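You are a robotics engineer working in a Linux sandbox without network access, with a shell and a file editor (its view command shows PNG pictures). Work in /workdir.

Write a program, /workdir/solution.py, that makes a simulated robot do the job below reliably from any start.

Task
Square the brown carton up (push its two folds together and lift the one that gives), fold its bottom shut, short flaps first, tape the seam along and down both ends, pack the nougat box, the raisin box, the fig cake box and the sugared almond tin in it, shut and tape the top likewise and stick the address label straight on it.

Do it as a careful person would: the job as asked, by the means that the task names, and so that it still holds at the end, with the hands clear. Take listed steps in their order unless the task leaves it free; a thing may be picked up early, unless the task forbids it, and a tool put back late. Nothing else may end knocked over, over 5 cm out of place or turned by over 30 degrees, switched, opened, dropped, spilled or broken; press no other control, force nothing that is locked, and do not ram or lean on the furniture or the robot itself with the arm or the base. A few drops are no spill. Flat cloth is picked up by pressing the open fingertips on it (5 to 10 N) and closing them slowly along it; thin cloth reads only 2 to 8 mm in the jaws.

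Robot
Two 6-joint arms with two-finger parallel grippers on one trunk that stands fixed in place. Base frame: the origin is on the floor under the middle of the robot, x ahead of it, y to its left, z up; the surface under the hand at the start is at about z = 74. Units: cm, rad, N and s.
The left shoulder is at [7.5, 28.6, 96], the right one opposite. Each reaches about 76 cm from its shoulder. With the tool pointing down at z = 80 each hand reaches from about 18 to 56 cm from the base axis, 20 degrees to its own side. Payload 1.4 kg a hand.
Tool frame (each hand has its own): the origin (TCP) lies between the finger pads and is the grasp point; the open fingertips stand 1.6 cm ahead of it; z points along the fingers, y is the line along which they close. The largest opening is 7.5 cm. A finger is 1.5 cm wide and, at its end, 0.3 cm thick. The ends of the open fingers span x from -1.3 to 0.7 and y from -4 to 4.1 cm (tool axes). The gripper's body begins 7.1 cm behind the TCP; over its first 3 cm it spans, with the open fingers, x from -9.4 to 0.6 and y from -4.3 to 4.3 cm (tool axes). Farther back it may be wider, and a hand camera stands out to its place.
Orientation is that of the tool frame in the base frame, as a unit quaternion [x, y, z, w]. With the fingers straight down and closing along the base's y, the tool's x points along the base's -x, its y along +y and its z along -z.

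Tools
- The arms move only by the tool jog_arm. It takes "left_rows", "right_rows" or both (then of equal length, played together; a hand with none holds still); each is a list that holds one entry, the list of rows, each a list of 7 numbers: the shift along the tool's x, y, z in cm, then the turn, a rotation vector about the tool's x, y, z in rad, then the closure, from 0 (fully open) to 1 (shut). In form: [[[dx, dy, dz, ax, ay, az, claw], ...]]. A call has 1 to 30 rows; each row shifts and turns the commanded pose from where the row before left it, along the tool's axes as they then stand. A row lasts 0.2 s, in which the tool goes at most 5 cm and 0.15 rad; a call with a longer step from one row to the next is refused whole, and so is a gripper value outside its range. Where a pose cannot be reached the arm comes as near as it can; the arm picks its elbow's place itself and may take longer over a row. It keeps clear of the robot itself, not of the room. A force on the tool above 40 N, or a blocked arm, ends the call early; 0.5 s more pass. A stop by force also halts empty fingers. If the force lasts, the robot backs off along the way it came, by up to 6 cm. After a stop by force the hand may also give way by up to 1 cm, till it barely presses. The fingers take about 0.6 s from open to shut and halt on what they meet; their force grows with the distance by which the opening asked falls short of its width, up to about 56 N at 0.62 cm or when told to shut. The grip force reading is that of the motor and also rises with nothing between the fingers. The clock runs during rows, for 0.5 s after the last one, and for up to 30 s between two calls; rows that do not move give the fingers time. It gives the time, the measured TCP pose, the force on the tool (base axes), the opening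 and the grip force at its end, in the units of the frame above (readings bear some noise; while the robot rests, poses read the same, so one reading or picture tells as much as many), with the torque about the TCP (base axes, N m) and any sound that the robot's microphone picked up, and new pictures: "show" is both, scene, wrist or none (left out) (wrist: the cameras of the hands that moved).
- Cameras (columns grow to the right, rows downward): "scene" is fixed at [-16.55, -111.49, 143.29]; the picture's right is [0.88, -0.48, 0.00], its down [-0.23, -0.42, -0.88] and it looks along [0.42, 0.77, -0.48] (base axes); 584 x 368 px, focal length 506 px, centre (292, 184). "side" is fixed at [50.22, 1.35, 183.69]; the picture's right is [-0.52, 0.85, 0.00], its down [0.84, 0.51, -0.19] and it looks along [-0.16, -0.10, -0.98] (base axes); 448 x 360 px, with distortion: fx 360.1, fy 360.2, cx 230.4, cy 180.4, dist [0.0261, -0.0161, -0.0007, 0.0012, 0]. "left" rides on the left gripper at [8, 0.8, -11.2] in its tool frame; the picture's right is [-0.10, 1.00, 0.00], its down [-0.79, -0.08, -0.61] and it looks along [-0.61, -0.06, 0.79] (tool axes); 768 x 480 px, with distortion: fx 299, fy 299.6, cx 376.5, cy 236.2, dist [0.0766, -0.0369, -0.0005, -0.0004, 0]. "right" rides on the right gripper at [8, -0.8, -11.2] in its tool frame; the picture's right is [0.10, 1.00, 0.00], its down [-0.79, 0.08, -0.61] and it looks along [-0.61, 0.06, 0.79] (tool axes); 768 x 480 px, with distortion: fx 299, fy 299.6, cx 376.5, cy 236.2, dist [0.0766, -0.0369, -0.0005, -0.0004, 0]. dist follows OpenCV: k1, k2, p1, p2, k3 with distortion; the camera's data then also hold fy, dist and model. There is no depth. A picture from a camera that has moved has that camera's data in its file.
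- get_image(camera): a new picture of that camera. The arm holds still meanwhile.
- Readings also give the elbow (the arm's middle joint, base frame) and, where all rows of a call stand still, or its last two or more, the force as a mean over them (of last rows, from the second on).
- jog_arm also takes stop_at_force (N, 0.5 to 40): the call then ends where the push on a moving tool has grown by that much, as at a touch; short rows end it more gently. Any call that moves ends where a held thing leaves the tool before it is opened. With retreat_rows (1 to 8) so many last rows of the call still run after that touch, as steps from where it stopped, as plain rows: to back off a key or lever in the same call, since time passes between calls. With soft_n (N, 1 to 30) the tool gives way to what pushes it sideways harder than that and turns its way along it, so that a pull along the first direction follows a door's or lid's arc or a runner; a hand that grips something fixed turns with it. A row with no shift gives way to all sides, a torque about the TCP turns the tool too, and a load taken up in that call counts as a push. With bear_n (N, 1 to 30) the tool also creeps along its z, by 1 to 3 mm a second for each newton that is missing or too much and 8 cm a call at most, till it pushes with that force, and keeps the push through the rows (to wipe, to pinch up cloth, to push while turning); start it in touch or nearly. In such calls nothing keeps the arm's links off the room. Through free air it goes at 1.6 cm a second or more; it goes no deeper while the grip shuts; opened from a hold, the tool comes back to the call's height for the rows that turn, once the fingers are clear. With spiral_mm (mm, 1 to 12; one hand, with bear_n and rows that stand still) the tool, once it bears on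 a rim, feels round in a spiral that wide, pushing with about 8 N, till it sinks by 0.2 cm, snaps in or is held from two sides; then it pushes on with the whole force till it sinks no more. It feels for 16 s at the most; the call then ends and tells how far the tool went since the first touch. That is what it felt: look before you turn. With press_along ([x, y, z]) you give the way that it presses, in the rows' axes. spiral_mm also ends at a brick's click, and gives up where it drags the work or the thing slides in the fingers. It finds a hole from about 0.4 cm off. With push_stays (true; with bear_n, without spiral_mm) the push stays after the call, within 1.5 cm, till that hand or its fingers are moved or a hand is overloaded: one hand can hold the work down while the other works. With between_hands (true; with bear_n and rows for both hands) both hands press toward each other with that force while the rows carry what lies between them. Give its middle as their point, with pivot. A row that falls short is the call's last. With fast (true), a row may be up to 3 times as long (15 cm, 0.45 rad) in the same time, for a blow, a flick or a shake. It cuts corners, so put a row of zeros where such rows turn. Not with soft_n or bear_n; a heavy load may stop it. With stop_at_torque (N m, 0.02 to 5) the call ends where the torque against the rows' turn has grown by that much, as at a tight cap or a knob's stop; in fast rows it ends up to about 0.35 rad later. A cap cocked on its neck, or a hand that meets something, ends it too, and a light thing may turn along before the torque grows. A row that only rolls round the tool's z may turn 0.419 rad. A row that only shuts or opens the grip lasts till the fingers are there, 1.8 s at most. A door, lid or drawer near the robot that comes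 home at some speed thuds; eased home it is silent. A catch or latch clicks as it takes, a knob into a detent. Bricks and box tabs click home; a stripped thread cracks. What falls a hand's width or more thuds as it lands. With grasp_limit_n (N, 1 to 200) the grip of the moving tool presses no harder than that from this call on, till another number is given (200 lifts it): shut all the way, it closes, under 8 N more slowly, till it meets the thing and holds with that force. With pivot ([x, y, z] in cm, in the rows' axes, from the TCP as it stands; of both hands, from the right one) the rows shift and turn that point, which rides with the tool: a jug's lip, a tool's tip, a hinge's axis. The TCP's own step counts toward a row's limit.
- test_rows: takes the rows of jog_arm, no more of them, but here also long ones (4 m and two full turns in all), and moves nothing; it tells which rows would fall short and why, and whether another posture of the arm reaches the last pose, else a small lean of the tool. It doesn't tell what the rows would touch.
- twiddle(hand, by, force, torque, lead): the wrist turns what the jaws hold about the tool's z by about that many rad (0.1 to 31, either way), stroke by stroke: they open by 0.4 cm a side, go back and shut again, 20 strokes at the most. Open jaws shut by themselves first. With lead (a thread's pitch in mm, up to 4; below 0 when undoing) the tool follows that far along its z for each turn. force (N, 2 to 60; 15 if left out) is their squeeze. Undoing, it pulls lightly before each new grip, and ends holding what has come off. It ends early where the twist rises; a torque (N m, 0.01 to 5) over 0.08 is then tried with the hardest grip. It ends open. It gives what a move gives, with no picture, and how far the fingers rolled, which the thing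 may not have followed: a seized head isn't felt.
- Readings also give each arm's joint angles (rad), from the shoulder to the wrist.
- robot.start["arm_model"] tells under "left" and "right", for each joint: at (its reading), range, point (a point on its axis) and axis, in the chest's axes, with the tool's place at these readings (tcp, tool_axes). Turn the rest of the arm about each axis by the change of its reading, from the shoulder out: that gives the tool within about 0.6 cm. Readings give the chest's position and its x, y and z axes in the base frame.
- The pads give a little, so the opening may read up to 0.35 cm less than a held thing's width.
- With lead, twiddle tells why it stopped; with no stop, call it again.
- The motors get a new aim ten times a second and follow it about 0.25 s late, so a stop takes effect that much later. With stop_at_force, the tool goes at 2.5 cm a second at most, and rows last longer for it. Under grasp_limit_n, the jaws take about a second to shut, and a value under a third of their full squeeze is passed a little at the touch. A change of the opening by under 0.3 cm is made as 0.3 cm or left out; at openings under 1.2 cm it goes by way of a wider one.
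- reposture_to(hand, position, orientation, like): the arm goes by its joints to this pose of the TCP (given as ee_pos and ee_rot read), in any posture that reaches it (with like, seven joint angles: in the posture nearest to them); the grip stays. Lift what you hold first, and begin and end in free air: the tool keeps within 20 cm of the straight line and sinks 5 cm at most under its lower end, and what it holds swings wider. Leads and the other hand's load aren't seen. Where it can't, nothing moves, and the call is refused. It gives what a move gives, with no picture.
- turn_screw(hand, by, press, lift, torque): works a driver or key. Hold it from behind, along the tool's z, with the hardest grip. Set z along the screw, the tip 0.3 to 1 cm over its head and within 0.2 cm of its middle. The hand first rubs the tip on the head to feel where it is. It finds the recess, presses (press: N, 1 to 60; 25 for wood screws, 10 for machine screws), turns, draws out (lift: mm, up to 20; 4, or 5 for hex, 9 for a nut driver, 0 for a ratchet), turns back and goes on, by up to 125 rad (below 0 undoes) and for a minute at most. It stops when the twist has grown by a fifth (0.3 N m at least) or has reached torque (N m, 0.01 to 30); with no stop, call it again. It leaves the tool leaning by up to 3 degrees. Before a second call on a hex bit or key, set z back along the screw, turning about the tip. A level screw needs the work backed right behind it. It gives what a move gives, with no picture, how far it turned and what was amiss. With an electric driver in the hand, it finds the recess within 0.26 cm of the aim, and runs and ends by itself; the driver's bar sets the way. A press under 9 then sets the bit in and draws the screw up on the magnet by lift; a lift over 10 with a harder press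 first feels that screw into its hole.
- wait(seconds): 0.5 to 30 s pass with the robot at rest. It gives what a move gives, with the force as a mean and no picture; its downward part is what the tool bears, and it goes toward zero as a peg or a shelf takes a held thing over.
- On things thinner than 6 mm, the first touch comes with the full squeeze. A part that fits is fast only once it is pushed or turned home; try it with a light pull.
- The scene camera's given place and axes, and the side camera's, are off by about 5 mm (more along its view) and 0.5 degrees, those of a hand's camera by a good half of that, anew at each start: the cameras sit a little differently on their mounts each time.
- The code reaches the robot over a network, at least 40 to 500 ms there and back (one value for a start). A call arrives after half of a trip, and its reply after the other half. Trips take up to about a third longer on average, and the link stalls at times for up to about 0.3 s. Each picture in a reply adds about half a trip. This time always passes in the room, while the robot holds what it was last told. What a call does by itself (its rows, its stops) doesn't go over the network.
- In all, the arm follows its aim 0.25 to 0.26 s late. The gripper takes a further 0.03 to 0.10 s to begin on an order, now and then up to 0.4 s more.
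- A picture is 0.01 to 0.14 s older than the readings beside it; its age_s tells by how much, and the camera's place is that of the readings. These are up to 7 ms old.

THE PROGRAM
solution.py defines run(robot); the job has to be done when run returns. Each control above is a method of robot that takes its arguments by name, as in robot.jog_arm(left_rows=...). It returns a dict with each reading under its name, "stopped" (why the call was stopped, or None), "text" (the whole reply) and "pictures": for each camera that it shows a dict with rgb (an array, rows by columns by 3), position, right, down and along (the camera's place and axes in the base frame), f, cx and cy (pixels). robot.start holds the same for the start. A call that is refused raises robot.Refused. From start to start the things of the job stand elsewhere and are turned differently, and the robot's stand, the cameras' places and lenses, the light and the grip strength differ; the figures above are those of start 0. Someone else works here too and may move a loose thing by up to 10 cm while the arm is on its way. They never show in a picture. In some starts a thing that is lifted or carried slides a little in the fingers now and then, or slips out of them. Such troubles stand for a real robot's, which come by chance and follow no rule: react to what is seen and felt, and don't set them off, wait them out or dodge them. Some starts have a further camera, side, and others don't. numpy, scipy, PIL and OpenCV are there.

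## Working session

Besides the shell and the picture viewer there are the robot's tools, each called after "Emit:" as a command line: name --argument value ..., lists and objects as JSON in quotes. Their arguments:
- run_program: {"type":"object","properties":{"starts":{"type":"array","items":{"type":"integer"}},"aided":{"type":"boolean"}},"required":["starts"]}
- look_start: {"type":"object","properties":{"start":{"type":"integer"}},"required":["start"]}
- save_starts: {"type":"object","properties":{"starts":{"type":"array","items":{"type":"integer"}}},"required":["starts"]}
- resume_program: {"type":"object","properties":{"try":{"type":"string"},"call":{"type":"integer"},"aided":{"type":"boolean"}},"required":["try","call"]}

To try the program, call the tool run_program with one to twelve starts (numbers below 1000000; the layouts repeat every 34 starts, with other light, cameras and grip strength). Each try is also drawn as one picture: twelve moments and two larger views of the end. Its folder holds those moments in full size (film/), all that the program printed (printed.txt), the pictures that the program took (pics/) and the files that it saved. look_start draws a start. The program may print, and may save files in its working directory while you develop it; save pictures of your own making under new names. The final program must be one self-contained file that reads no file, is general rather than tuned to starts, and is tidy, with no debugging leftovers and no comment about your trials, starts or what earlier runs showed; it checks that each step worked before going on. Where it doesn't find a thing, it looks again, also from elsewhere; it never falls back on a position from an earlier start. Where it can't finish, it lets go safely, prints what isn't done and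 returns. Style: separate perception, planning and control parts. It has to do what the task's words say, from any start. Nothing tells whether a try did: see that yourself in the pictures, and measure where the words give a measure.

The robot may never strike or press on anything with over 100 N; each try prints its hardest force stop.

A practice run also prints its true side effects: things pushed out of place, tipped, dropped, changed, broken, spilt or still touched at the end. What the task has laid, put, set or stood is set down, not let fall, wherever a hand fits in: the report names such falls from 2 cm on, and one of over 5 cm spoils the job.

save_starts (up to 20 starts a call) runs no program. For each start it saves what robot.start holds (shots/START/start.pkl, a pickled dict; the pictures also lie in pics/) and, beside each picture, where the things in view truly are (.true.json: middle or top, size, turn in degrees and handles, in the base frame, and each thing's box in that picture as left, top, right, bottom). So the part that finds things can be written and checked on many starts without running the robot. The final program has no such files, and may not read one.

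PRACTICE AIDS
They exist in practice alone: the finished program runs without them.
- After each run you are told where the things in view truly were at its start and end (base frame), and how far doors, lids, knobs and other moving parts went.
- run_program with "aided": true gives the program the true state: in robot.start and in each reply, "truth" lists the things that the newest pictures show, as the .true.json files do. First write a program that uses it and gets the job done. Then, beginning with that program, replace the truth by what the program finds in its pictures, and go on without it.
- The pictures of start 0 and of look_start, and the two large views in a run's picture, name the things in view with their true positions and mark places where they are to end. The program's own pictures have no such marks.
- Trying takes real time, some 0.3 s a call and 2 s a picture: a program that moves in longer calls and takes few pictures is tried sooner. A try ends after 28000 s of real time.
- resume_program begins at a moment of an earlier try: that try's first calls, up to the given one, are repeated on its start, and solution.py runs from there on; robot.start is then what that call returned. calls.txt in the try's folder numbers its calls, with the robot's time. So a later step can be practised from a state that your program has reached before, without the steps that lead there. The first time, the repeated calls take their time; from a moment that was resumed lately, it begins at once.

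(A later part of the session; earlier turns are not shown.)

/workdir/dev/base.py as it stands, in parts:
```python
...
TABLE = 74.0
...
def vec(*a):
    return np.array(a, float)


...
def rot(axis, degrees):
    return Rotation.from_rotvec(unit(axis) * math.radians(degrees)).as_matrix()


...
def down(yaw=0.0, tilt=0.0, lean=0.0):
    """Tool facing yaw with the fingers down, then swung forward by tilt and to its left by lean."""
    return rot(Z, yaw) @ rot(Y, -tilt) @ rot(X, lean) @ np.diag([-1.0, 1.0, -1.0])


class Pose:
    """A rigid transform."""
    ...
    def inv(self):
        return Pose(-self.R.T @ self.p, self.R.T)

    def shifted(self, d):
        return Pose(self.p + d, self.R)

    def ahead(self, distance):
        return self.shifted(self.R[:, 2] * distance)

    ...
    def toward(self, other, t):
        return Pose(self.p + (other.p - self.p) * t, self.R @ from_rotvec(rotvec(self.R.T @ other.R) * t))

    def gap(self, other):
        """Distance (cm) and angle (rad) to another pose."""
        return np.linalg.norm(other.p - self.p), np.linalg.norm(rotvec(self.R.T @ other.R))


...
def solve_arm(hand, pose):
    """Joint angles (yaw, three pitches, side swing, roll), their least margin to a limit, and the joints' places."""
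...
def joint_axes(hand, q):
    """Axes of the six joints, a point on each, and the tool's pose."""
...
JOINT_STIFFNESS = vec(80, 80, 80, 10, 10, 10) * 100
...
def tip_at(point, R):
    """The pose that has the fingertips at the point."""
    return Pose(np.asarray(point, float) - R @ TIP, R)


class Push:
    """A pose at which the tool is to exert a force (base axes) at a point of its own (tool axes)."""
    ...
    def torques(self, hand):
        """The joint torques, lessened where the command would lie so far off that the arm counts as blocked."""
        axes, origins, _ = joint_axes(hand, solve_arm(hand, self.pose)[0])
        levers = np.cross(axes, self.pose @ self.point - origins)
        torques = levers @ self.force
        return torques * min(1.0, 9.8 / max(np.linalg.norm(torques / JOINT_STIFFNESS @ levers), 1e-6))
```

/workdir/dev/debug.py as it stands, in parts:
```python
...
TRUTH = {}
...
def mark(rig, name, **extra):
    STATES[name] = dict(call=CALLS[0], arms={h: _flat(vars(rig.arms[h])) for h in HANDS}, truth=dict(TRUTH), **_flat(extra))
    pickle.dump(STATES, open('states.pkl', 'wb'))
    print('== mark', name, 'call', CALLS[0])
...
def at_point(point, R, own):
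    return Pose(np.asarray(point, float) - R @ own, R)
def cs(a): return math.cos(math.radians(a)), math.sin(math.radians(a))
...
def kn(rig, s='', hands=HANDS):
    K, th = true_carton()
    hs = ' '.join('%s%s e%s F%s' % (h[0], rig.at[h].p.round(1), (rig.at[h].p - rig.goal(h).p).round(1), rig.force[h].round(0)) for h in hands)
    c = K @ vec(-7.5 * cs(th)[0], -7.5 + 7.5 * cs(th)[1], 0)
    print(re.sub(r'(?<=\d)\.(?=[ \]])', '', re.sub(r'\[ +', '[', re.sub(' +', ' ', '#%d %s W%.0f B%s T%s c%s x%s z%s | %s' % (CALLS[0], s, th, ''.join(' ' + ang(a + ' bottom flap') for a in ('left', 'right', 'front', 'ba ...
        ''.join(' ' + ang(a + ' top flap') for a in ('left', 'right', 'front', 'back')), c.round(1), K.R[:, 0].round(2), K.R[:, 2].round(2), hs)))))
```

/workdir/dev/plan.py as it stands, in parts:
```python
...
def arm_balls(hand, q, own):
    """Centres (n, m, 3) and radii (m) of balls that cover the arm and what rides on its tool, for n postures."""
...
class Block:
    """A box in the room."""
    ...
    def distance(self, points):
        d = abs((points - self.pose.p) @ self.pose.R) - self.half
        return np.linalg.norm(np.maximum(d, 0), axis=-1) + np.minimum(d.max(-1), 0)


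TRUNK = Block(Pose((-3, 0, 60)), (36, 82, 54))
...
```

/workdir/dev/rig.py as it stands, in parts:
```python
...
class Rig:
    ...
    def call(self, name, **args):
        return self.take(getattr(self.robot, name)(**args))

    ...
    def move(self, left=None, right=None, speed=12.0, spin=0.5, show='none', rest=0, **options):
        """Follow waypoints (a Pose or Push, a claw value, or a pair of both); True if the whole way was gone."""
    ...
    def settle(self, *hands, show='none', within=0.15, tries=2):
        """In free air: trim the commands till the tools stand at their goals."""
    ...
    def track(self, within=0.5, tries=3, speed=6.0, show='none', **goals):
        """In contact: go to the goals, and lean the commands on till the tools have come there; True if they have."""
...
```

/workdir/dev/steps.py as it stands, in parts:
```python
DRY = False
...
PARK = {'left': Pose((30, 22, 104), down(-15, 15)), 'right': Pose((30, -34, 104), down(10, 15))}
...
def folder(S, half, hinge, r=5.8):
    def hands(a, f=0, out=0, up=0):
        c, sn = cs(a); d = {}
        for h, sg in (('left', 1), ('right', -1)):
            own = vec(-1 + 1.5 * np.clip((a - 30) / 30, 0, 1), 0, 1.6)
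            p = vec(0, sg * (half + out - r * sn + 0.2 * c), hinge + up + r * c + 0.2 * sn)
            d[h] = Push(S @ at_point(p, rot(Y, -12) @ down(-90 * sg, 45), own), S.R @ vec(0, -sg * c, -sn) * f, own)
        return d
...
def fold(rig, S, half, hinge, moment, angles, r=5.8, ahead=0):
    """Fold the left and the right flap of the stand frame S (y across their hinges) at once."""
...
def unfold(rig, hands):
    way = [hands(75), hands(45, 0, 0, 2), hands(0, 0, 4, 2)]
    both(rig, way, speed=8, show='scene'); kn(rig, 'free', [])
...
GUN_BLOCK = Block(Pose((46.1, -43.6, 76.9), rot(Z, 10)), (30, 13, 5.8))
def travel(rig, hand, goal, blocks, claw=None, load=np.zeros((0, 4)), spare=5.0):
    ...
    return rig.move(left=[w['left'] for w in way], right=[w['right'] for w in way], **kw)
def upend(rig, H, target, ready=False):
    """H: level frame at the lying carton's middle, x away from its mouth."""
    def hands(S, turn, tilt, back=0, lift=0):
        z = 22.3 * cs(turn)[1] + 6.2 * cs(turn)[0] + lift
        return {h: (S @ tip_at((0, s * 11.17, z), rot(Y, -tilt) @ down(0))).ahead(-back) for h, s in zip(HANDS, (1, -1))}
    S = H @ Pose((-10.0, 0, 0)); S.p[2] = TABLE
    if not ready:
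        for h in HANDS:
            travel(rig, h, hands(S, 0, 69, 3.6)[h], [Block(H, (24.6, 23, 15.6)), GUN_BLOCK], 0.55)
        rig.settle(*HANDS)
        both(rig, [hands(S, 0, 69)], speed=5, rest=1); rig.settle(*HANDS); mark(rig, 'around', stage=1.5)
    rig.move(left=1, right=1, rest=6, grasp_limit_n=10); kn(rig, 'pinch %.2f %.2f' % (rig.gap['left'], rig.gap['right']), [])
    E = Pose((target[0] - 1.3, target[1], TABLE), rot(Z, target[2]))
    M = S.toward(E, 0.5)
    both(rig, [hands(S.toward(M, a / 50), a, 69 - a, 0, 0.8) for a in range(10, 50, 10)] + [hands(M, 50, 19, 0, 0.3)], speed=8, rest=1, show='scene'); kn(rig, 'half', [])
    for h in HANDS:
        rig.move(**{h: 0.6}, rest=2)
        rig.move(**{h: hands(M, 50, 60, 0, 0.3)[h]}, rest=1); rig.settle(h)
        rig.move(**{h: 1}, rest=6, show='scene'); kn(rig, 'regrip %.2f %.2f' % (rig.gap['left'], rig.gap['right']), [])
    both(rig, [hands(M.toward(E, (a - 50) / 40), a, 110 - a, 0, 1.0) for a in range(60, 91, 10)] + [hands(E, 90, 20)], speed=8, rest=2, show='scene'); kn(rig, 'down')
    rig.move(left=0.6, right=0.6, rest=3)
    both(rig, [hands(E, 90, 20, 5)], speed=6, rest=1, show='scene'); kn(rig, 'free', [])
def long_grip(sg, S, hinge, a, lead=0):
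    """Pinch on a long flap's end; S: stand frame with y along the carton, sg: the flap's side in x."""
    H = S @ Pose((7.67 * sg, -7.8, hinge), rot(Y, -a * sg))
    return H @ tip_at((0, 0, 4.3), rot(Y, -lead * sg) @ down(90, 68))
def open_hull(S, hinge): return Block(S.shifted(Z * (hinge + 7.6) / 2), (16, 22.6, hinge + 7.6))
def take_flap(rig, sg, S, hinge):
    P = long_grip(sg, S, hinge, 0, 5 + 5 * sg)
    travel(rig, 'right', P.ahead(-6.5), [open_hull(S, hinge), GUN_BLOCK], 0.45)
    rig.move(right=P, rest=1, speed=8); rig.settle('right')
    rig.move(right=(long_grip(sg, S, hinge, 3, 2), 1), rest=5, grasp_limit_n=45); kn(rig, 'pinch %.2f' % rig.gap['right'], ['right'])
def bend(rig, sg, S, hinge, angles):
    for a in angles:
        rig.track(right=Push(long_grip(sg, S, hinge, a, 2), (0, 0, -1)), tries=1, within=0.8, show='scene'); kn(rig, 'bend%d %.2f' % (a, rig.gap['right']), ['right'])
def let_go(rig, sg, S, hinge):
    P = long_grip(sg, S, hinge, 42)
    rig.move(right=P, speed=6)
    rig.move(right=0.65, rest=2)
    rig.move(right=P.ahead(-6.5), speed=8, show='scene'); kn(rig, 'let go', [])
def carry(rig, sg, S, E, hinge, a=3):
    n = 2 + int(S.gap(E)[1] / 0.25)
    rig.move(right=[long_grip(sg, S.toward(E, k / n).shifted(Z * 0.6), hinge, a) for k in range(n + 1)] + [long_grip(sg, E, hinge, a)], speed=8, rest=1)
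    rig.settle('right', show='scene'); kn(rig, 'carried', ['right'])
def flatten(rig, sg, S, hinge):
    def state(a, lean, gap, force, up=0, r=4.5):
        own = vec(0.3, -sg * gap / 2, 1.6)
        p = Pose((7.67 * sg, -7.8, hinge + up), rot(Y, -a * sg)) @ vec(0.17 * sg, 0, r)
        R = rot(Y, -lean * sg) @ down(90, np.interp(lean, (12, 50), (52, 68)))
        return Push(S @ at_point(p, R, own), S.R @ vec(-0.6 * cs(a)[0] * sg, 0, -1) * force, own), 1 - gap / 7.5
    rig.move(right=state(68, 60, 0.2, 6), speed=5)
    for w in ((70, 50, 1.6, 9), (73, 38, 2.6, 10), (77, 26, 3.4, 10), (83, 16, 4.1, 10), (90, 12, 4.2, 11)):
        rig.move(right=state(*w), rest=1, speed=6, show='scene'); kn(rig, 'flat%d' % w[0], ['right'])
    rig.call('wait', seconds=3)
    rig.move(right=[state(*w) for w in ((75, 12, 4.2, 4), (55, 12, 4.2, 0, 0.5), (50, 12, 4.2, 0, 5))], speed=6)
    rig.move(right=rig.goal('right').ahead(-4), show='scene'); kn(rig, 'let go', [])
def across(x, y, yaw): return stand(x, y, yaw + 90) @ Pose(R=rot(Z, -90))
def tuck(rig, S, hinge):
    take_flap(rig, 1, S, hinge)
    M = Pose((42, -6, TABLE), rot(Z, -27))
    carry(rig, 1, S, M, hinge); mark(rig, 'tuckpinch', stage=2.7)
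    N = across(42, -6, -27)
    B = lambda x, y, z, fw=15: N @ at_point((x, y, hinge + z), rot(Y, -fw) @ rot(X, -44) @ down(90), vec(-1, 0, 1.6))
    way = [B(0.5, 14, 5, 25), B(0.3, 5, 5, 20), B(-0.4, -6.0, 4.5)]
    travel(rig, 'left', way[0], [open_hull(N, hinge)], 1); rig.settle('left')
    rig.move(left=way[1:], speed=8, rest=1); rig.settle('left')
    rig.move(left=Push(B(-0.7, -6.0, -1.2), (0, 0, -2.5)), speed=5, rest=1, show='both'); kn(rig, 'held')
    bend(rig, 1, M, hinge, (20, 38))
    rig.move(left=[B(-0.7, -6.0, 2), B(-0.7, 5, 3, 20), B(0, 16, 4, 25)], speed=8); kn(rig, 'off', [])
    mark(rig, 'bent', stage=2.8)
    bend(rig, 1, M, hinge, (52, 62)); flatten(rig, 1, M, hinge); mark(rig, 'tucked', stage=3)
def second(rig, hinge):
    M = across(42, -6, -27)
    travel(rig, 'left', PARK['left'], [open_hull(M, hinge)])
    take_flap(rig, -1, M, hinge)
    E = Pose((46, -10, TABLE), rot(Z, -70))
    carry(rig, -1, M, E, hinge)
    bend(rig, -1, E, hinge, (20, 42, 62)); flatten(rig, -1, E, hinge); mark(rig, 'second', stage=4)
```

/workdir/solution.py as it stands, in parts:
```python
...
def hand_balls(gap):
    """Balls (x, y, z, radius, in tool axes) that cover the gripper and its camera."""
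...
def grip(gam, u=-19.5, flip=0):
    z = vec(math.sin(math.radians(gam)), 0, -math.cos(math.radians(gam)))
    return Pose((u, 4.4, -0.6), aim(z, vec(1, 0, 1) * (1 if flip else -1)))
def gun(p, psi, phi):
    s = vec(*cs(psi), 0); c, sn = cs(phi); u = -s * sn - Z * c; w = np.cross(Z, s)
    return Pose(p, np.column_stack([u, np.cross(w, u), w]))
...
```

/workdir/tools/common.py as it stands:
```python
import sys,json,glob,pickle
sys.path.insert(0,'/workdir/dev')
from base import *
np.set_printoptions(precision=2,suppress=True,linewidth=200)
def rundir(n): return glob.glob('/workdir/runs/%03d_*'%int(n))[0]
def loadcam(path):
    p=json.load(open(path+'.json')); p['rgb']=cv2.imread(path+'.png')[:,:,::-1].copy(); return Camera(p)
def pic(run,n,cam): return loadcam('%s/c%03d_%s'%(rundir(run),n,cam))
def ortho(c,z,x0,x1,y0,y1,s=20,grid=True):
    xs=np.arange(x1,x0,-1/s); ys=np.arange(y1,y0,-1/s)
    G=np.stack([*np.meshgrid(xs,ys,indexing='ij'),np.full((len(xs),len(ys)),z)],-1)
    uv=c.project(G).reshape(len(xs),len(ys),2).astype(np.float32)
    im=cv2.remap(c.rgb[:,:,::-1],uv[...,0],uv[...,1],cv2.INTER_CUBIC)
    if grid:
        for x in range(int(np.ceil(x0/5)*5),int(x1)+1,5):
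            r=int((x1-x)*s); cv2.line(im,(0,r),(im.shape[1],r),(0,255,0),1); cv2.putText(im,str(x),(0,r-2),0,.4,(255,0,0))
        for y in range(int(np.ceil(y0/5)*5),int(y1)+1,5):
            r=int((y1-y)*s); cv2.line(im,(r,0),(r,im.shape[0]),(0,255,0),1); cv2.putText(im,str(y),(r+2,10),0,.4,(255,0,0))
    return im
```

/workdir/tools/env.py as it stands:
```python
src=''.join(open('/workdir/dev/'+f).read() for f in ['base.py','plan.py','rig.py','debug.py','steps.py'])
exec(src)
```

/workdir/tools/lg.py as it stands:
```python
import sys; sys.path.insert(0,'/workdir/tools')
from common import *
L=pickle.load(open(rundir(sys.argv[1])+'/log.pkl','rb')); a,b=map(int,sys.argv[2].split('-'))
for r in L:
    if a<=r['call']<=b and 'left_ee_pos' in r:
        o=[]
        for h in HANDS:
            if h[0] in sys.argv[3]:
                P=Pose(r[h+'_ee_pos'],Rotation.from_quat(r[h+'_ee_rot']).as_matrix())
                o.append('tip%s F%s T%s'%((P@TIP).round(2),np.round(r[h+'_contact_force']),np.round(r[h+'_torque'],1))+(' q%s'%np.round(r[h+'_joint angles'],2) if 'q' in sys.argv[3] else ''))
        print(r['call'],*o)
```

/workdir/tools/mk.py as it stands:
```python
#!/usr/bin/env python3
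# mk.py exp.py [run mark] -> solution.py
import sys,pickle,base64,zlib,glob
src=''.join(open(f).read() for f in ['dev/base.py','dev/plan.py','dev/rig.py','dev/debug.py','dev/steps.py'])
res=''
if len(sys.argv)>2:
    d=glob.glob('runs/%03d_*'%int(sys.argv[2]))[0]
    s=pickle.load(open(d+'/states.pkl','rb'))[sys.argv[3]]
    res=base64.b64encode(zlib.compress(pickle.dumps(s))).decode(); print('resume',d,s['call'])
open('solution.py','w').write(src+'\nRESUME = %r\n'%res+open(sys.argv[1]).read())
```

```bash
cd /workdir; python3 tools/lg.py 64 114-117 rq; python3 - <<'E'
s=open('/workdir/dev/steps.py').read()
s=s.replace("bend(rig, 1, M, hinge, (52, 62)); flatten(rig, 1, M, hinge)","bend(rig, 1, M, hinge, (52, 67)); let_go(rig, 1, M, hinge)")
s=s.replace("bend(rig, -1, E, hinge, (20, 42, 62)); flatten(rig, -1, E, hinge)","bend(rig, -1, E, hinge, (12, 25, 45, 67)); let_go(rig, -1, E, hinge)")
s=s.replace("""    P = long_grip(sg, S, hinge, 42)
""","""    rig.call('wait', seconds=3)
    P = long_grip(sg, S, hinge, 44)
""")
a=s.index("def flatten("); b=s.index("def across(")
s=s[:a]+s[b:]
open('/workdir/dev/steps.py','w').write(s)
E
cat > dev/exp.py <<'E'
def experiment(rig, s):
    M = Pose((42, -6, TABLE), rot(Z, -27)); hinge = 17.15
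    bend(rig, 1, M, hinge, (52, 67)); let_go(rig, 1, M, hinge); mark(rig, 'tucked', stage=3)
    second(rig, hinge)
E
python3 tools/mk.py dev/exp.py 63 bent; python3 tools/dry.py
```

```text
114 tip[ 42.87 -15.1   94.45] F[-2. -1.  8.] T[-0.2  0.3 -0. ] q[ 0.21  0.1   0.    2.86 -1.27  1.   -1.14]
115 tip[ 41.93 -14.87  93.76] F[ 0.  1. 10.] T[-0.2  0.2 -0. ] q[ 0.27  0.32  0.    2.94 -1.65  1.08 -1.27]
116 tip[ 41.39 -14.13  93.32] F[ 0. -2. 11.] T[-0.3 -0.1  0. ] q[ 0.3   0.3   0.    2.95 -1.62  1.11 -1.23]
117 tip[ 42.1  -14.27  95.35] F[-1. -1.  3.] T[ 0.   0.1 -0. ] q[ 0.27  0.16  0.    2.91 -1.46  1.08 -1.1 ]
resume runs/063_start42 113
DRY #115 track:498 bend:840 right margin -0.11 [ 0.28  0.44  2.97 -1.64  0.45  1.3 ] trunk 3.1
== mark tucked call 119
== mark second call 132
dry time 41 s, calls 132
```

Emit:
resume_program --try "063_start42" --call 113 --aided true

```text
start 42: the program ran to its end; ended at 255 s after 3 calls; force stops 0; side effects: pc carton back bottom is still touched; picture: runs/065_start42/film.png
truly, at the start (base frame, cm): brown carton middle [44.7, -4.5, 74.2], turned -90.0 degrees; nougat box middle [39.6, 37.1, 75.2], turned -98.0 degrees; brown carton inside top [40.5, -4.5, 81.8], turned -90.0 degrees; raisin box middle [32.9, 23.4, 75.8], turned 22.0 degrees; fig cake box middle [29.1, 12.1, 75.5], turned 95.0 degrees; sugared almond tin middle [50.3, 34.2, 76.9], turned -42.0 degrees; address label middle [55.2, 23.0, 81.5], turned -90.0 degrees; brown carton front bottom flap middle [36.1, -4.5, 74.2], turned to 0.0 degrees (shut 90.0, open 0.0); brown carton left bottom flap middle [36.5, -1.0, 74.8], turned to 0.0 degrees (shut 90.0, open 0.0); brown carton back bottom flap middle [36.1, -19.5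, 75.1], turned to 0.0 degrees (shut 90.0, open 0.0); brown carton left wall middle [44.7, -1.0, 74.8], turned to 2.0 degrees (shut 90.0, open 0.0); brown carton right bottom flap middle [36.5, -23.0, 74.4], turned to -0.0 degrees (shut 90.0, open 0.0); brown carton back wall middle [44.7, -19.5, 75.1], turned to 178.0 degrees (shut 90.0, open 0.0); brown carton right wall middle [44.7, -23.0, 74.4], turned to 2.0 degrees (shut 90.0, open 0.0); label feeder middle [57.8, 23.0, 77.7], turned -90.0 degrees; brown carton left top flap middle [52.9, -1.0, 74.8], turned to 0.0 degrees (shut 90.0, open 0.0)
truly, at the end (base frame, cm): brown carton middle [37.0, -1.9, 86.6], turned -119.0 degrees; nougat box middle [39.6, 37.1, 75.2], turned -98.0 degrees; raisin box middle [32.9, 23.4, 75.8], turned 22.0 degrees; fig cake box middle [29.1, 12.1, 75.5], turned 95.0 degrees; sugared almond tin middle [50.3, 34.2, 76.9], turned -42.0 degrees; address label middle [55.2, 23.0, 81.5], turned -90.0 degrees; brown carton right bottom flap middle [40.1, -12.5, 90.9], turned to 89.2 degrees (shut 90.0, open 0.0); brown carton right wall middle [38.1, -15.7, 86.4], turned to 87.4 degrees (shut 90.0, open 0.0); brown carton back bottom flap middle [46.9, -8.3, 92.6], turned to 70.4 degrees (shut 90.0, open 0.0); brown carton left bottom flap middle [47.0, 0.5, 91.2], turned to 87.6 degrees (shut 90.0, open 0.0); brown carton left wall middle [49.0, 3.8, 86.7], turned to 87.4 degrees (shut 90.0, open 0.0); brown carton back wall middle [50.1, -10.0, 86.5], turned to 92.6 degrees (shut 90.0, open 0.0); brown carton right top flap middle [38.1, -15.5, 78.1], turned to -0.0 degrees (shut 90.0, open 0.0); brown carton front bottom flap middle [37.0, -2.0, 95.2], turned to 0.1 degrees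 (shut 90.0, open 0.0); brown carton back top flap middle [49.6, -9.6, 77.9], turned to 8.4 degrees (shut 90.0, open 0.0); brown carton left top flap middle [49.1, 3.9, 78.5], turned to -0.0 degrees (shut 90.0, open 0.0)
truly, parts that move: brown carton front bottom flap turns from 90 (shut) to 0 (open) degrees: 0 at the start, 0 to 0.1 on the way, 0.1 at the end; brown carton left bottom flap turns from 90 (shut) to 0 (open) degrees: 0 at the start, 0 to 87.6 on the way, 87.6 at the end; brown carton back bottom flap turns from 90 (shut) to 0 (open) degrees: 0 at the start, 0 to 70.4 on the way, 70.4 at the end; brown carton left wall turns from 90 (shut) to 0 (open) degrees: 2 at the start, 2 to 87.4 on the way, 87.4 at the end; brown carton right bottom flap turns from 90 (shut) to 0 (open) degrees: -0 at the start, -0 to 89.2 on the way, 89.2 at the end; brown carton back wall turns from 90 (shut) to 0 (open) degrees: 178 at the start, 92.6 to 178 on the way, 92.6 at the end; brown carton right wall turns from 90 (shut) to 0 (open) degrees: 2 at the start, 2 to 87.4 on the way, 87.4 at the end; brown carton left top flap turns from 90 (shut) to 0 (open) degrees: 0 at the start, 0 to 0 on the way, -0 at the end
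#114 bend52 0.29 W87 B 86 89 0 59 T -0~ -0 -0~ 11 c[43.8 -6.1 86.5] x[0.48 0.88 0.01] z[-0.01 0.01 -1 ] | r[41.9 -16.4 94.5] e[0.6 -0.2 0.5] F[-2 -1 8]
!! #115 right row 3 (row 3: joint 4 at its end (1 is at the shoulder); short by 0.4 cm and 0.087 rad)
#116 abort W87 B 88 89 0 70 T -0~ -0 -0~ 8 c[43.5 -6 86.5] x[0.49 0.87 0.01] z[0 0.01 -1 ] | l[49.9 9.3 96.7] e[0.1 0.1 -0.2] F[-2 -0 -0] r[41 -16.1 93.7] e[-0.3 0.1 -0.3] F[-0 0 9]
```

```bash
cd /workdir; python3 - <<'E'
import pickle
s=pickle.load(open('shots/8/start.pkl','rb'))
m=s['arm_model']['right']
print([j['range'] for j in (m['joints'] if 'joints' in m else m.values()) if isinstance(j,dict) and 'range' in j] or m)
E
cat > /tmp/a.py <<'E'
exec(open('/workdir/tools/env.py').read())
hinge=17.15
def lg(sg,S,a,tilt=67,y=-7.8): return S @ Pose((7.67*sg, y, hinge), rot(Y, -a*sg)) @ tip_at((0, 0, 4.3), down(90, tilt))
def tm(h,ps):
    o=9
    for p in ps:
        q,m,_=solve_arm(h,p); c,r=arm_balls(h,q,np.array([[-4.4,0,-10,7.]])); o=min(o,m,(TRUNK.distance(c)-r).min()/10)
    return o
for hinge in (17.15,9.95):
 print('hinge',hinge,' far/near/hold')
 for yaw in (-15,-27,-40,-55,-70,-90):
  for y in (-2,-10,-18):
    o=[]
    for x in (40,44,48,52,56):
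        S=Pose((x,y,TABLE),rot(Z,yaw))
        f=[tm('right',[lg(sg,S,a) for a in (0,35,72)]+[lg(sg,S,a).ahead(-6) for a in (0,44)]) for sg in (1,-1)]
        B = lambda x, y, z, fw=15: S @ at_point((x, y, hinge + z), rot(Y, -fw) @ rot(X, -44) @ down(90), vec(-1, 0, 1.6))
        h=tm('left',[B(0.5,14,5,25),B(.3,5,5,20),B(-.4,-6,4.5),B(-.7,-6,-1.2)])
        o.append('%3d%4d%4d'%tuple(max(-9,100*v) for v in (*f,h)))
    print('%4d%4d'%(yaw,y),' |'.join(o))
E
python3 /tmp/a.py
```

```text
{'at': [0.75503, 0.2625, 0.0, 1.59506, 1.27147, 1.5584, 0.75189], 'range': [[-2.58309, 3.01942], [-1.53589, 2.05949], [0.0, 0.0], [0.03491, 3.05433], [-1.53589, 1.53589], [0.03491, 3.10669], [-2.05949, 2.05949]], 'point': [[6.0, -30.0, -4.09], [7.45, -28.63, 0.0], [7.45, -28.63, 0.0], [12.44, -23.93, 25.5], [30.79, -6.66, 24.32], [33.74, -3.89, 16.97], [30.86, -6.54, 13.39]], 'axis': [[0.0, 0.0, 1.0], [-0.6854, 0.7282, 0.0], [0.0, 0.0, 0.0], [-0.6854, 0.7282, 0.0], [-0.6854, 0.7282, 0.0], [-0.7282, -0.6853, -0.0124], [0.0005, 0.0176, -0.9998]], 'slides': [False, False, False, False, False, False, False], 'tcp': [26.47, -6.32, 0.29], 'tool_axes': [[-1.0, -0.0033, -0.0006], [-0.0033, 0.9998, 0.0176], [0.0005, 0.0176, -0.9998]]}
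hinge 17.15  far/near/hold
 -15  -2  11   8   7 | 20   8  13 | 29   8  18 | 38   8  22 | 28  -9  -9
 -15 -10  14  -9  -7 | 25  -9  -1 | 33  -9   3 | 27  -9  -2 | -3  -9  -9
 -15 -18  -9  -9  -9 | -9  -9  -9 | -9  -9  -9 | -9  -9  -9 | -9  -9  -9
 -27  -2   2  22  35 | 10  20  21 | 19  19  -9 | 27  18  -9 | 36  17  -9
 -27 -10   0   8  17 |  8   8  23 | 17   8  -9 | 26   8  -9 | 35   8  -9
 -27 -18   2  -9   4 | 17  -9  -7 | 26  -9  -9 | 33  -9  -9 | 36  -9  -9
 -40  -2   3  28  -9 |  9  38  -9 | 15  46  -9 | 23  45  -9 | 31  43  -9
 -40 -10  -9  22  -9 |  0  23  -9 |  8  23  -9 | 17  24  -9 | 25  25  -9
 -40 -18  -9  10  -9 |  0   8  -9 |  8   8  -9 | 17   8  -9 | 26  10  -9
 -55  -2  17   7  -9 | 19  16  -9 | 22  25  -9 | 27  34  -9 | 34  43  -9
 -55 -10  -4   5  -9 |  2  21  -9 |  8  29  -9 | 16  37  -9 | 23  46  -9
 -55 -18  -9  14  -9 | -9  25  -9 |  0  31  -9 |  9  34  -9 | 18  36  -9
 -70  -2  30   1  -9 | 38   8  -9 | 42  16  -9 | 43  24  -9 | 47  32  -9
 -70 -10  14  -8  -9 | 21   2  -9 | 22  11  -9 | 26  20  -9 | 32  29  -9
 -70 -18  -9  -9  -9 |  0   4  -9 |  6  16  -9 | 13  24  -9 | 21  32  -9
 -90  -2  10  15  -9 |  8  17  -9 | 12  22  -9 | 19  27  -9 | 26  34  -9
 -90 -10   8  -2  -9 | 13   2  -9 | 22   8  -9 | 30  16  -9 | 38  23  -9
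 -90 -18  14  -9  -9 | 25  -9  -9 | 32   0  -9 | 38   9  -9 | 43  18  -9
hinge 9.95  far/near/hold
 -15  -2  -9   8   7 | -9   8  13 | -2   8  18 | 11   8  22 | 24   0   3
 -15 -10  -9  -7  -7 | -9  -9  -1 |  0  -9   3 | 14  -9   7 | 19  -9  -9
 -15 -18  -9  -9  -9 | -9  -9  -9 |  3  -9  -8 | -8  -9  -9 | -9  -9  -9
 -27  -2  -9  11  35 | -9  20  41 | -9  19   7 | -1  18  -9 | 11  17  -9
 -27 -10  -9   8  17 | -9   8  23 | -9   8   7 | -5   8  -9 |  8   8  -9
 -27 -18  -9  -4   4 | -9  -9  10 | -9  -9  -9 |  1  -9  -9 | 14  -9  -9
 -40  -2  -9  -9   6 | -9   4  -9 | -9  19  -9 | -8  33  -9 |  4  43  -9
 -40 -10  -9   1   5 | -9   8  -9 | -9  18  -9 | -9  24  -9 | -4  25  -9
 -40 -18  -9   2  -9 | -9   8  -9 | -9   8  -9 | -9   8  -9 | -5  10  -9
 -55  -2  -9  -9  -9 | -9  -9  -9 | -9  -8  -9 | -2   5  -9 |  7  18  -9
 -55 -10  -9  -9  -9 | -9  -9  -9 | -9  -7  -9 | -9   7  -9 | -7  20  -9
 -55 -18  -9  -6  -9 | -9   0  -9 | -9   7  -9 | -9  17  -9 | -9  30  -9
 -70  -2  -9  -9  -9 | -9  -9  -9 |  8  -9  -9 | 17  -7  -9 | 23   5  -9
 -70 -10  -9  -9  -9 | -9  -9  -9 | -9  -9  -9 | -6  -9  -9 |  3   0  -9
 -70 -18  -9  -9  -9 | -9  -9  -9 | -9  -9  -9 | -9  -9  -9 | -9   1  -9
 -90  -2  -9  -9  -9 |  8  -9  -9 | 12  -9  -9 | 19  -2  -9 | 26   7  -9
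 -90 -10  -9  -9  -9 | 13  -9  -9 | 19  -9  -9 | 28  -9  -9 | 38  -7  -9
 -90 -18  -9  -9  -9 | -3  -9  -9 |  3  -9  -9 |  7  -9  -9 | 15  -9  -9
```

```bash
cd /workdir; cat > /tmp/a.py <<'E'
exec(open('/workdir/tools/env.py').read())
def lg(sg,S,a,tilt=67,y=-7.8): return S @ Pose((7.67*sg, y, hinge), rot(Y, -a*sg)) @ tip_at((0, 0, 4.3), down(90, tilt))
def tm(h,ps):
    o=9
    for p in ps:
        if isinstance(p,Push): p=joint_axes(h,solve_arm(h,p.pose)[0]+p.torques(h)/JOINT_STIFFNESS)[2] if solve_arm(h,p.pose)[1]>0 else p.pose
        q,m,_=solve_arm(h,p); c,r=arm_balls(h,q,np.array([[-4.4,0,-10,7.]])); o=min(o,m,(TRUNK.distance(c)-r).min()/10)
    return o
def sf(S,sg,fw,tilt,a,out=0,r=5.8):
    c,sn=cs(a); p=vec(0,sg*(11.17+out-r*sn),hinge-.4+r*c)
    return Push(S@tip_at(p,rot(Y,-fw)@down(-90*sg,tilt)),S.R@vec(0,-sg*c,-sn)*(0 if out else 5))
for hinge in (17.15,9.95):
 print('hinge',hinge,' near/hold/L short(fw,tilt)/R short')
 for yaw in (-20,-27,-34):
  for y in (0,-4,-8):
    o=[]
    for x in (39,42,45):
        S=Pose((x,y,TABLE),rot(Z,yaw))
        f=tm('right',[lg(-1,S,a) for a in (0,35,72)]+[lg(-1,S,a).ahead(-6) for a in (0,44)])
        B = lambda x, y, z, fw=10: S @ at_point((x, y, hinge + z), rot(Y, -fw) @ rot(X, -44) @ down(90), vec(-1, 0, 1.6))
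        h=tm('left',[B(2.5,14,5,25),B(2.5,5,5,18),B(3,-6,4.5),B(3.3,-6,-1.2)])
        L=max((round(min(.3,tm('left',[sf(S,1,fw,t,a) for a in (0,45,90,120)]+[sf(S,1,fw,t,0,4)])),2),-fw,t) for fw in (12,22,32) for t in (35,45))
        R=tm('right',[sf(S,-1,5,45,a) for a in (0,45,90,120)]+[sf(S,-1,5,45,0,4)])
        o.append('%3d%4d%4d(%d,%d)%4d'%(100*f,100*h,100*L[0],-L[1],L[2],100*R))
    print('%4d%4d'%(yaw,y),' |'.join(o))
E
python3 /tmp/a.py
```

```text
hinge 17.15  near/hold/L short(fw,tilt)/R short
 -20   0  15  23  30(22,35)  74 | 14  28  28(22,35)  86 | 13  32  27(22,35)  90
 -20  -4   8  14  30(12,45)  69 |  8  18  30(22,35)  80 |  8  22  30(22,35)  81
 -20  -8  11   6  30(12,45)  65 | 10  10  30(12,45)  68 | 10   7  30(22,45)  69
 -27   0  29  31  14(22,35)  69 | 27  19  12(22,35)  79 | 25  -5  11(22,35)  91
 -27  -4  16  30  27(22,35)  62 | 16  29  24(22,35)  73 | 15   1  22(22,35)  85
 -27  -8   8  21  30(22,35)  58 |  8  14  30(22,35)  69 |  8 -10  30(22,35)  81
 -34   0  33   3  -1(22,35)  65 | 37 -23  -3(22,35)  75 | 40 -40  -4(22,35)  85
 -34  -4  30  13  11(22,35)  57 | 29 -14   9(22,35)  67 | 28 -39   5(32,35)  78
 -34  -8  17  16  22(22,35)  52 | 17 -11  19(22,35)  63 | 17 -40  16(32,35)  74
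hinge 9.95  near/hold/L short(fw,tilt)/R short
 -20   0  15  23  30(12,35)  61 | 14  28  28(12,35)  72 | 13  32  27(12,35)  83
 -20  -4   8  14  30(12,45)  56 |  8  18  30(12,45)  68 |  8  22  30(12,35)  81
 -20  -8  11   6  30(12,45)  53 | 10  10  30(12,45)  65 | 10  14  30(12,45)  78
 -27   0  10  39  16(12,35)  51 | 18  44  14(12,35)  61 | 25  18  13(12,35)  71
 -27  -4   9  30  28(12,35)  49 | 16  34  25(12,35)  60 | 15  20  23(12,35)  70
 -27  -8   8  21  30(12,35)  44 |  8  26  30(12,35)  57 |  8   8  30(22,35)  69
 -34   0  -1  29   2(12,35)  45 | 10   7   0(12,35)  53 | 21 -22  -4(22,35)  63
 -34  -4   3  38  13(12,35)  42 |  9   8  11(12,35)  50 | 17 -20   6(22,35)  60
 -34  -8   3  36  23(12,35)  38 |  9   7  19(22,35)  50 | 16 -22  17(22,35)  60
```

```bash
cd /workdir
python3 - <<'E'
s=open('/workdir/dev/steps.py').read()
s=s[:s.index("def tuck(")]
s=s.replace("rot(Y, -12) @ down(-90 * sg, 45), own), S.R","rot(Y, -22) @ down(-90, 36) if sg > 0 else rot(Y, -3) @ down(90, 45), own), S.R")
s=s.replace("""    rig.move(right=[long_grip(sg, S.toward(E, k / n).shifted(Z * 0.6), hinge, a) for k in range(n + 1)]""","""    rig.move(right=[long_grip(sg, S.toward(E, k / n).shifted(Z * 0.3), hinge, a) for k in range(n + 1)]""")
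s=s.replace("long_grip(sg, S, hinge, 0, 5 + 5 * sg)","long_grip(sg, S, hinge, 0, 3 + 3 * sg)")
s+='''A = Pose((41.5, -3.5, TABLE), rot(Z, -26))
B = Pose((50, -10, TABLE), rot(Z, -85))
def edge_pose(N, hinge, x, y, z, fw=10): return N @ at_point((x, y, hinge + z), rot(Y, -fw) @ rot(X, -44) @ down(90), vec(-1, 0, 1.6))
def first(rig, hinge):
    S = across(*A.p[:2], -26)
    take_flap(rig, -1, S, hinge)
    carry(rig, -1, S, A, hinge); mark(rig, 'pinched', stage=2.7)
    N = across(*A.p[:2], -26)
    E = lambda *a: edge_pose(N, hinge, *a)
    way = [E(2.5, 14, 5, 25), E(2.5, 5, 5, 18), E(3, -6.0, 4.5)]
    travel(rig, 'left', way[0], [open_hull(N, hinge)], 1); rig.settle('left')
    rig.move(left=way[1:], speed=8, rest=1); rig.settle('left')
    rig.move(left=Push(E(3.2, -6.0, -1.2), (0, 0, -2.5)), speed=5, rest=1, show='both'); kn(rig, 'held')
    bend(rig, -1, A, hinge, (20, 38))
    rig.move(left=[E(3.2, -6.0, 2), E(3, 5, 3, 18), E(3, 16, 4, 25)], speed=8); kn(rig, 'off', [])
    mark(rig, 'bent', stage=2.8)
    bend(rig, -1, A, hinge, (54, 70)); let_go(rig, -1, A, hinge); mark(rig, 'tucked', stage=3)
def second(rig, hinge):
    S = across(*A.p[:2], -26)
    travel(rig, 'left', PARK['left'], [open_hull(S, hinge)])
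    take_flap(rig, 1, S, hinge)
    carry(rig, 1, S, B, hinge)
    bend(rig, 1, B, hinge, (15, 30, 50, 70)); let_go(rig, 1, B, hinge); mark(rig, 'second', stage=4)
def straddle(S, hinge, z, gap, f=0, y=-3, tilt=25):
    return Push(S @ tip_at((0, y, hinge + z), down(90, tilt)), (0, 0, -f)), 1 - gap / 7.5
def shut(rig, hand, hinge):
    S = across(*B.p[:2], -85)
    travel(rig, hand, straddle(S, hinge, 8, 7.5)[0].pose, [Block(S.shifted(Z * (hinge + 5.8) / 2), (16, 22.6, hinge + 5.8))], 0); rig.settle(hand, show='wrist')
    for w in ((4.9, 7.5), (4.3, 6.4, 2), (3.5, 5.4, 5), (2.4, 4.6, 8), (1.2, 4.2, 10), (0.2, 4.2, 12)):
        rig.move(**{hand: straddle(S, hinge, *w)}, rest=1, speed=6, show='scene'); kn(rig, 'shut', [hand])
    mark(rig, 'shut', stage=5)
'''
open('/workdir/dev/steps.py','w').write(s)
s=open('/workdir/dev/exp_chain.py').read()
s=s[:s.index("        upend(rig")]+'''        upend(rig, H, (*A.p[:2], -26)); mark(rig, 'up', stage=2)
    S = across(*A.p[:2], -26)
    if stage < 2.5:
        fold(rig, S, 11.17, 16.75, 36, (12, 25, 45, 70, 95, 120))
    if stage < 3:
        rig.call('wait', seconds=2)
        unfold(rig, folder(S, 11.17, 16.75))
        first(rig, 17.15)
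    assert DRY or TRUTH['front bottom flap']['now'] > 35
    if stage < 4:
        second(rig, 17.15)
    if stage < 5:
        shut(rig, 'left', 17.15)
'''
open('/workdir/dev/exp.py','w').write(s)
E
python3 tools/mk.py dev/exp.py; python3 tools/dry.py
```

```text
travel right margin 0.98 [-0.32  0.52  2.07  0.54  0.44  0.28] room [12.67 -1.26] [ 0.9  7.3 12.3  2.9 -1.3 59.4 48.6 37.3 61.1 47.7 25.  49.6]
travel left margin 0.96 [-1.25  0.82  1.65  0.45  0.57 -0.39] room [14.12 -0.1 ] [-0.1  0.1 23.3  3.2 31.7 19.2 10.7 38.5 28.  38.4 14.4]
-15.200000000000001 1.4000000000000057
== mark upright call 9
== mark square call 14
== mark around call 23
== mark up call 34
== mark folded11 call 43
== mark pinched call 49
== mark bent call 56
== mark tucked call 62
== mark second call 75
travel left margin -0.71 [-0.83  1.06  0.24  1.57  0.34  0.87] room [12.32 -5.04] [21.7 17.3 34.6 -1.3 35.2 28.1 23.7 36.8 24.4 23.2 -5. ]
no route
dry time 202 s, calls 75
```

```bash
cd /workdir; cat > /tmp/a.py <<'E'
exec(open('/workdir/tools/env.py').read())
hinge=17.15
# left slanted edge across the seam at B, and clearance to right arm with gun
gunb=np.array([(0,0,w,1.4) for w in (-2,0,2)]+[(-10.3+3*math.cos(a),6.2+3*math.sin(a),0,3.4) for a in np.arange(0,6.2,1.05)]+[(u,4.4,0,1.8) for u in (-18,-22,-26,-28)]+[(-3,2,w,2.2) for w in (-1.5,1.5)])
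for Bp in ((50,-10,-85),(47,-8,-85),(47,-8,-75),(50,-4,-85)):
  S=Pose((*Bp[:2],TABLE),rot(Z,Bp[2])); res=[]
  for ys in (-8,-4,0,4):
   for hd in (-40,-25,-10,5):
    for fw in (0,10,20,30):
      P=S@Pose((0,ys,hinge),rot(Z,90+hd))@at_point((0,-2.5,0.2),rot(Y,-fw)@rot(X,-44)@down(90),vec(-1,0,1.6))
      q,m,_=solve_arm('left',P); m=min(m,solve_arm('left',P.shifted(Z*7))[1])
      if m<.1: continue
      c,r=arm_balls('left',q,hand_balls(0)); o=[]
      for gam in (30,):
       for (y,z,phi) in ((12.4,12.5,30),(12.4,18,40),(9,18.6,50),(5,18.6,50)):
        G=gun(S@vec(0,y,z),Bp[2]-90,phi); R=G@grip(gam); qr,mr,_=solve_arm('right',R)
        c2,r2=arm_balls('right',qr,hand_balls(2.2)); c2=np.r_[c2[0],G@gunb[:,:3]]; r2=np.r_[r2,gunb[:,3]]
        o.append((np.linalg.norm(c[0][:,None]-c2,axis=-1)-r[:,None]-r2).min())
      res.append((min(o),ys,hd,fw,m,np.round(o,1)))
  print(Bp,len(res)); [print('  ',round(a[0],1),a[1:4],round(a[4],2),a[5]) for a in sorted(res,key=lambda a:-a[0])[:3]]
E
python3 /tmp/a.py; sed -n '/def experiment/,$p' runs/031_start8/solution.py | head -40
```

```text
(50, -10, -85) 11
   2.9 (-8, -25, 30) 0.16 [8.9 7.7 5.1 2.9]
   2.0 (-8, -40, 30) 0.48 [5.7 5.1 2.7 2. ]
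   1.7 (-8, -25, 20) 0.13 [6.9 5.9 3.5 1.7]
(47, -8, -85) 18
   2.9 (-8, -25, 30) 0.16 [8.9 7.7 5.1 2.9]
   2.0 (-8, -40, 30) 0.48 [5.7 5.1 2.7 2. ]
   1.7 (-8, -25, 20) 0.13 [6.9 5.9 3.5 1.7]
(47, -8, -75) 11
   2.0 (-8, -40, 30) 0.23 [6.1 5.3 2.8 2. ]
   0.8 (-8, -40, 20) 0.22 [3.9 3.4 0.9 0.8]
   0.1 (-4, -40, 30) 0.3 [4.  3.2 2.  0.1]
(50, -4, -85) 17
   2.9 (-8, -25, 30) 0.27 [8.9 7.7 5.2 2.9]
   2.0 (-8, -40, 30) 0.62 [5.7 5.  2.9 2. ]
   1.7 (-8, -25, 20) 0.26 [6.9 6.  3.5 1.7]
def experiment(rig, s):
    G = grip(30)
    G0 = Pose((46.1, -43.6, 76.9), rot(Z, 10)) @ Pose((13.4, -5.25, 0))
    P = G0 @ G
    rig.move(right=[(P.shifted(Z * 12), 0)], speed=20, rest=1); rig.settle('right', show='none'); rig.look('right')
    rig.move(right=P.shifted(Z * 0.2), rest=1); rig.settle('right'); rig.look('right')
    rig.move(right=1, rest=5, show='both'); note(rig, 'grip %.2f' % rig.gap['right'], ['right'])
    rig.move(right=P.shifted(Z * 14), rest=2, show='both'); note(rig, 'up %s' % rig.reply['right_torque'], ['right'])
    H = lambda x, z, phi=60: gun(vec(x, -22, z), 185, phi) @ G
    E = eye_pose(vec(38, 2, 86), vec(49, -22, 77)); print(solve_arm('left', E)[:2], arms_apart(E, H(44, 76)))
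    rig.move(right=H(53, 84), left=(E.shifted(Z * 3), 0), rest=2, show='both'); note(rig, 'over %s' % rig.reply['right_torque'])
    mark(rig, 'over')
    own = G.inv().p
    for z in (79, 77.5, 76.5, 75.5, 74.5):
        rig.move(right=H(53, z), speed=4, rest=1); print(z, rig.at['right'] @ own, rig.force['right'], rig.reply['right_torque'])
    rig.look('left')
    F = vec(0, 0, -7)
    for x in (53, 50, 47, 43, 39):
        rig.move(right=Push(H(x, 76), F, own), speed=4, rest=1); print(x, rig.at['right'] @ own, rig.force['right'], rig.reply['right_torque'], TRUTH['back wall']['centre'])
        if x in (53, 47, 39): rig.look('left')
    mark(rig, 'rolled')
    rig.move(right=H(38, 82), speed=4, rest=1, show='scene'); rig.look('left'); note(rig, 'raised', ['right'])
    print(rig.reply['text'][-600:])
```

```bash
cd /workdir; python3 - <<'E'
s=open('/workdir/dev/steps.py').read()
s=s.replace("y=-3, tilt=25","y=-1, tilt=32")
s=s.replace("""    mark(rig, 'shut', stage=5)
""","""    rig.call('wait', seconds=3)
    rig.move(**{hand: [straddle(S, hinge, *w) for w in ((1.5, 4.6, 5), (3, 6, 2), (5, 7.5), (9, 7.5))]}, speed=6, show='scene'); kn(rig, 'open', [])
    mark(rig, 'shut', stage=5)
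def lid(S, hinge): return Block(S.shifted(Z * (hinge + 4.6) / 2), (16, 22.6, hinge + 4.6))
def weigh(S, hinge, z, f=0):
    own = vec(-3.2, 0, -0.7)
    return Push(S @ Pose((0, -7, hinge + z), rot(Z, 58)) @ at_point((0, 0, 0.2), rot(Y, -26) @ rot(X, -44) @ down(90), own), (0, 0, -f), own)
def hold_shut(rig, hinge):
    S = across(*B.p[:2], -85)
    travel(rig, 'left', weigh(S, hinge, 7).pose, [lid(S, hinge)], 1); rig.settle('left')
    for z, f in ((4, 1), (2, 6), (0, 10)):
        rig.track(left=weigh(S, hinge, z, f), tries=2, show='scene'); kn(rig, 'weigh', ['left'])
GUN0 = Pose((46.1, -43.6, 76.9), rot(Z, 10)) @ Pose((13.4, -5.25, 0))
def take_gun(rig, blocks):
    P = GUN0 @ grip(30)
    travel(rig, 'right', P.shifted(Z * 7), blocks + [GUN_BLOCK], 0); rig.settle('right')
    rig.move(right=P.shifted(Z * 0.2), rest=1); rig.settle('right')
    rig.move(right=1, rest=5, grasp_limit_n=200); kn(rig, 'grip %.2f' % rig.gap['right'], ['right'])
    rig.move(right=heavy(P.shifted(Z * 12)), rest=1, show='both')
def heavy(P, f=(0, 0, 0)):
    return Push(P, vec(0, 0, 4), grip(30).inv() @ vec(-12, 5, 0))
""")
open('/workdir/dev/steps.py','w').write(s)
s=open('/workdir/dev/exp.py').read()
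s=s.replace("shut(rig, 'left', 17.15)","""shut(rig, 'right', 17.15)
    if stage < 6:
        take_gun(rig, [lid(across(*B.p[:2], -85), 17.15)]); mark(rig, 'gun', stage=6)
    if stage < 7:
        hold_shut(rig, 17.15); mark(rig, 'held', stage=7)""")
open('/workdir/dev/exp.py','w').write(s)
E
python3 tools/mk.py dev/exp.py; python3 tools/dry.py | grep -v ==
```

```text
travel right margin 0.98 [-0.32  0.52  2.07  0.54  0.44  0.28] room [12.67 -1.26] [ 0.9  7.3 12.3  2.9 -1.3 59.4 48.6 37.3 61.1 47.7 25.  49.6]
travel left margin 0.96 [-1.25  0.82  1.65  0.45  0.57 -0.39] room [14.12 -0.1 ] [-0.1  0.1 23.3  3.2 31.7 19.2 10.7 38.5 28.  38.4 14.4]
-15.200000000000001 1.4000000000000057
dry time 240 s, calls 92
```

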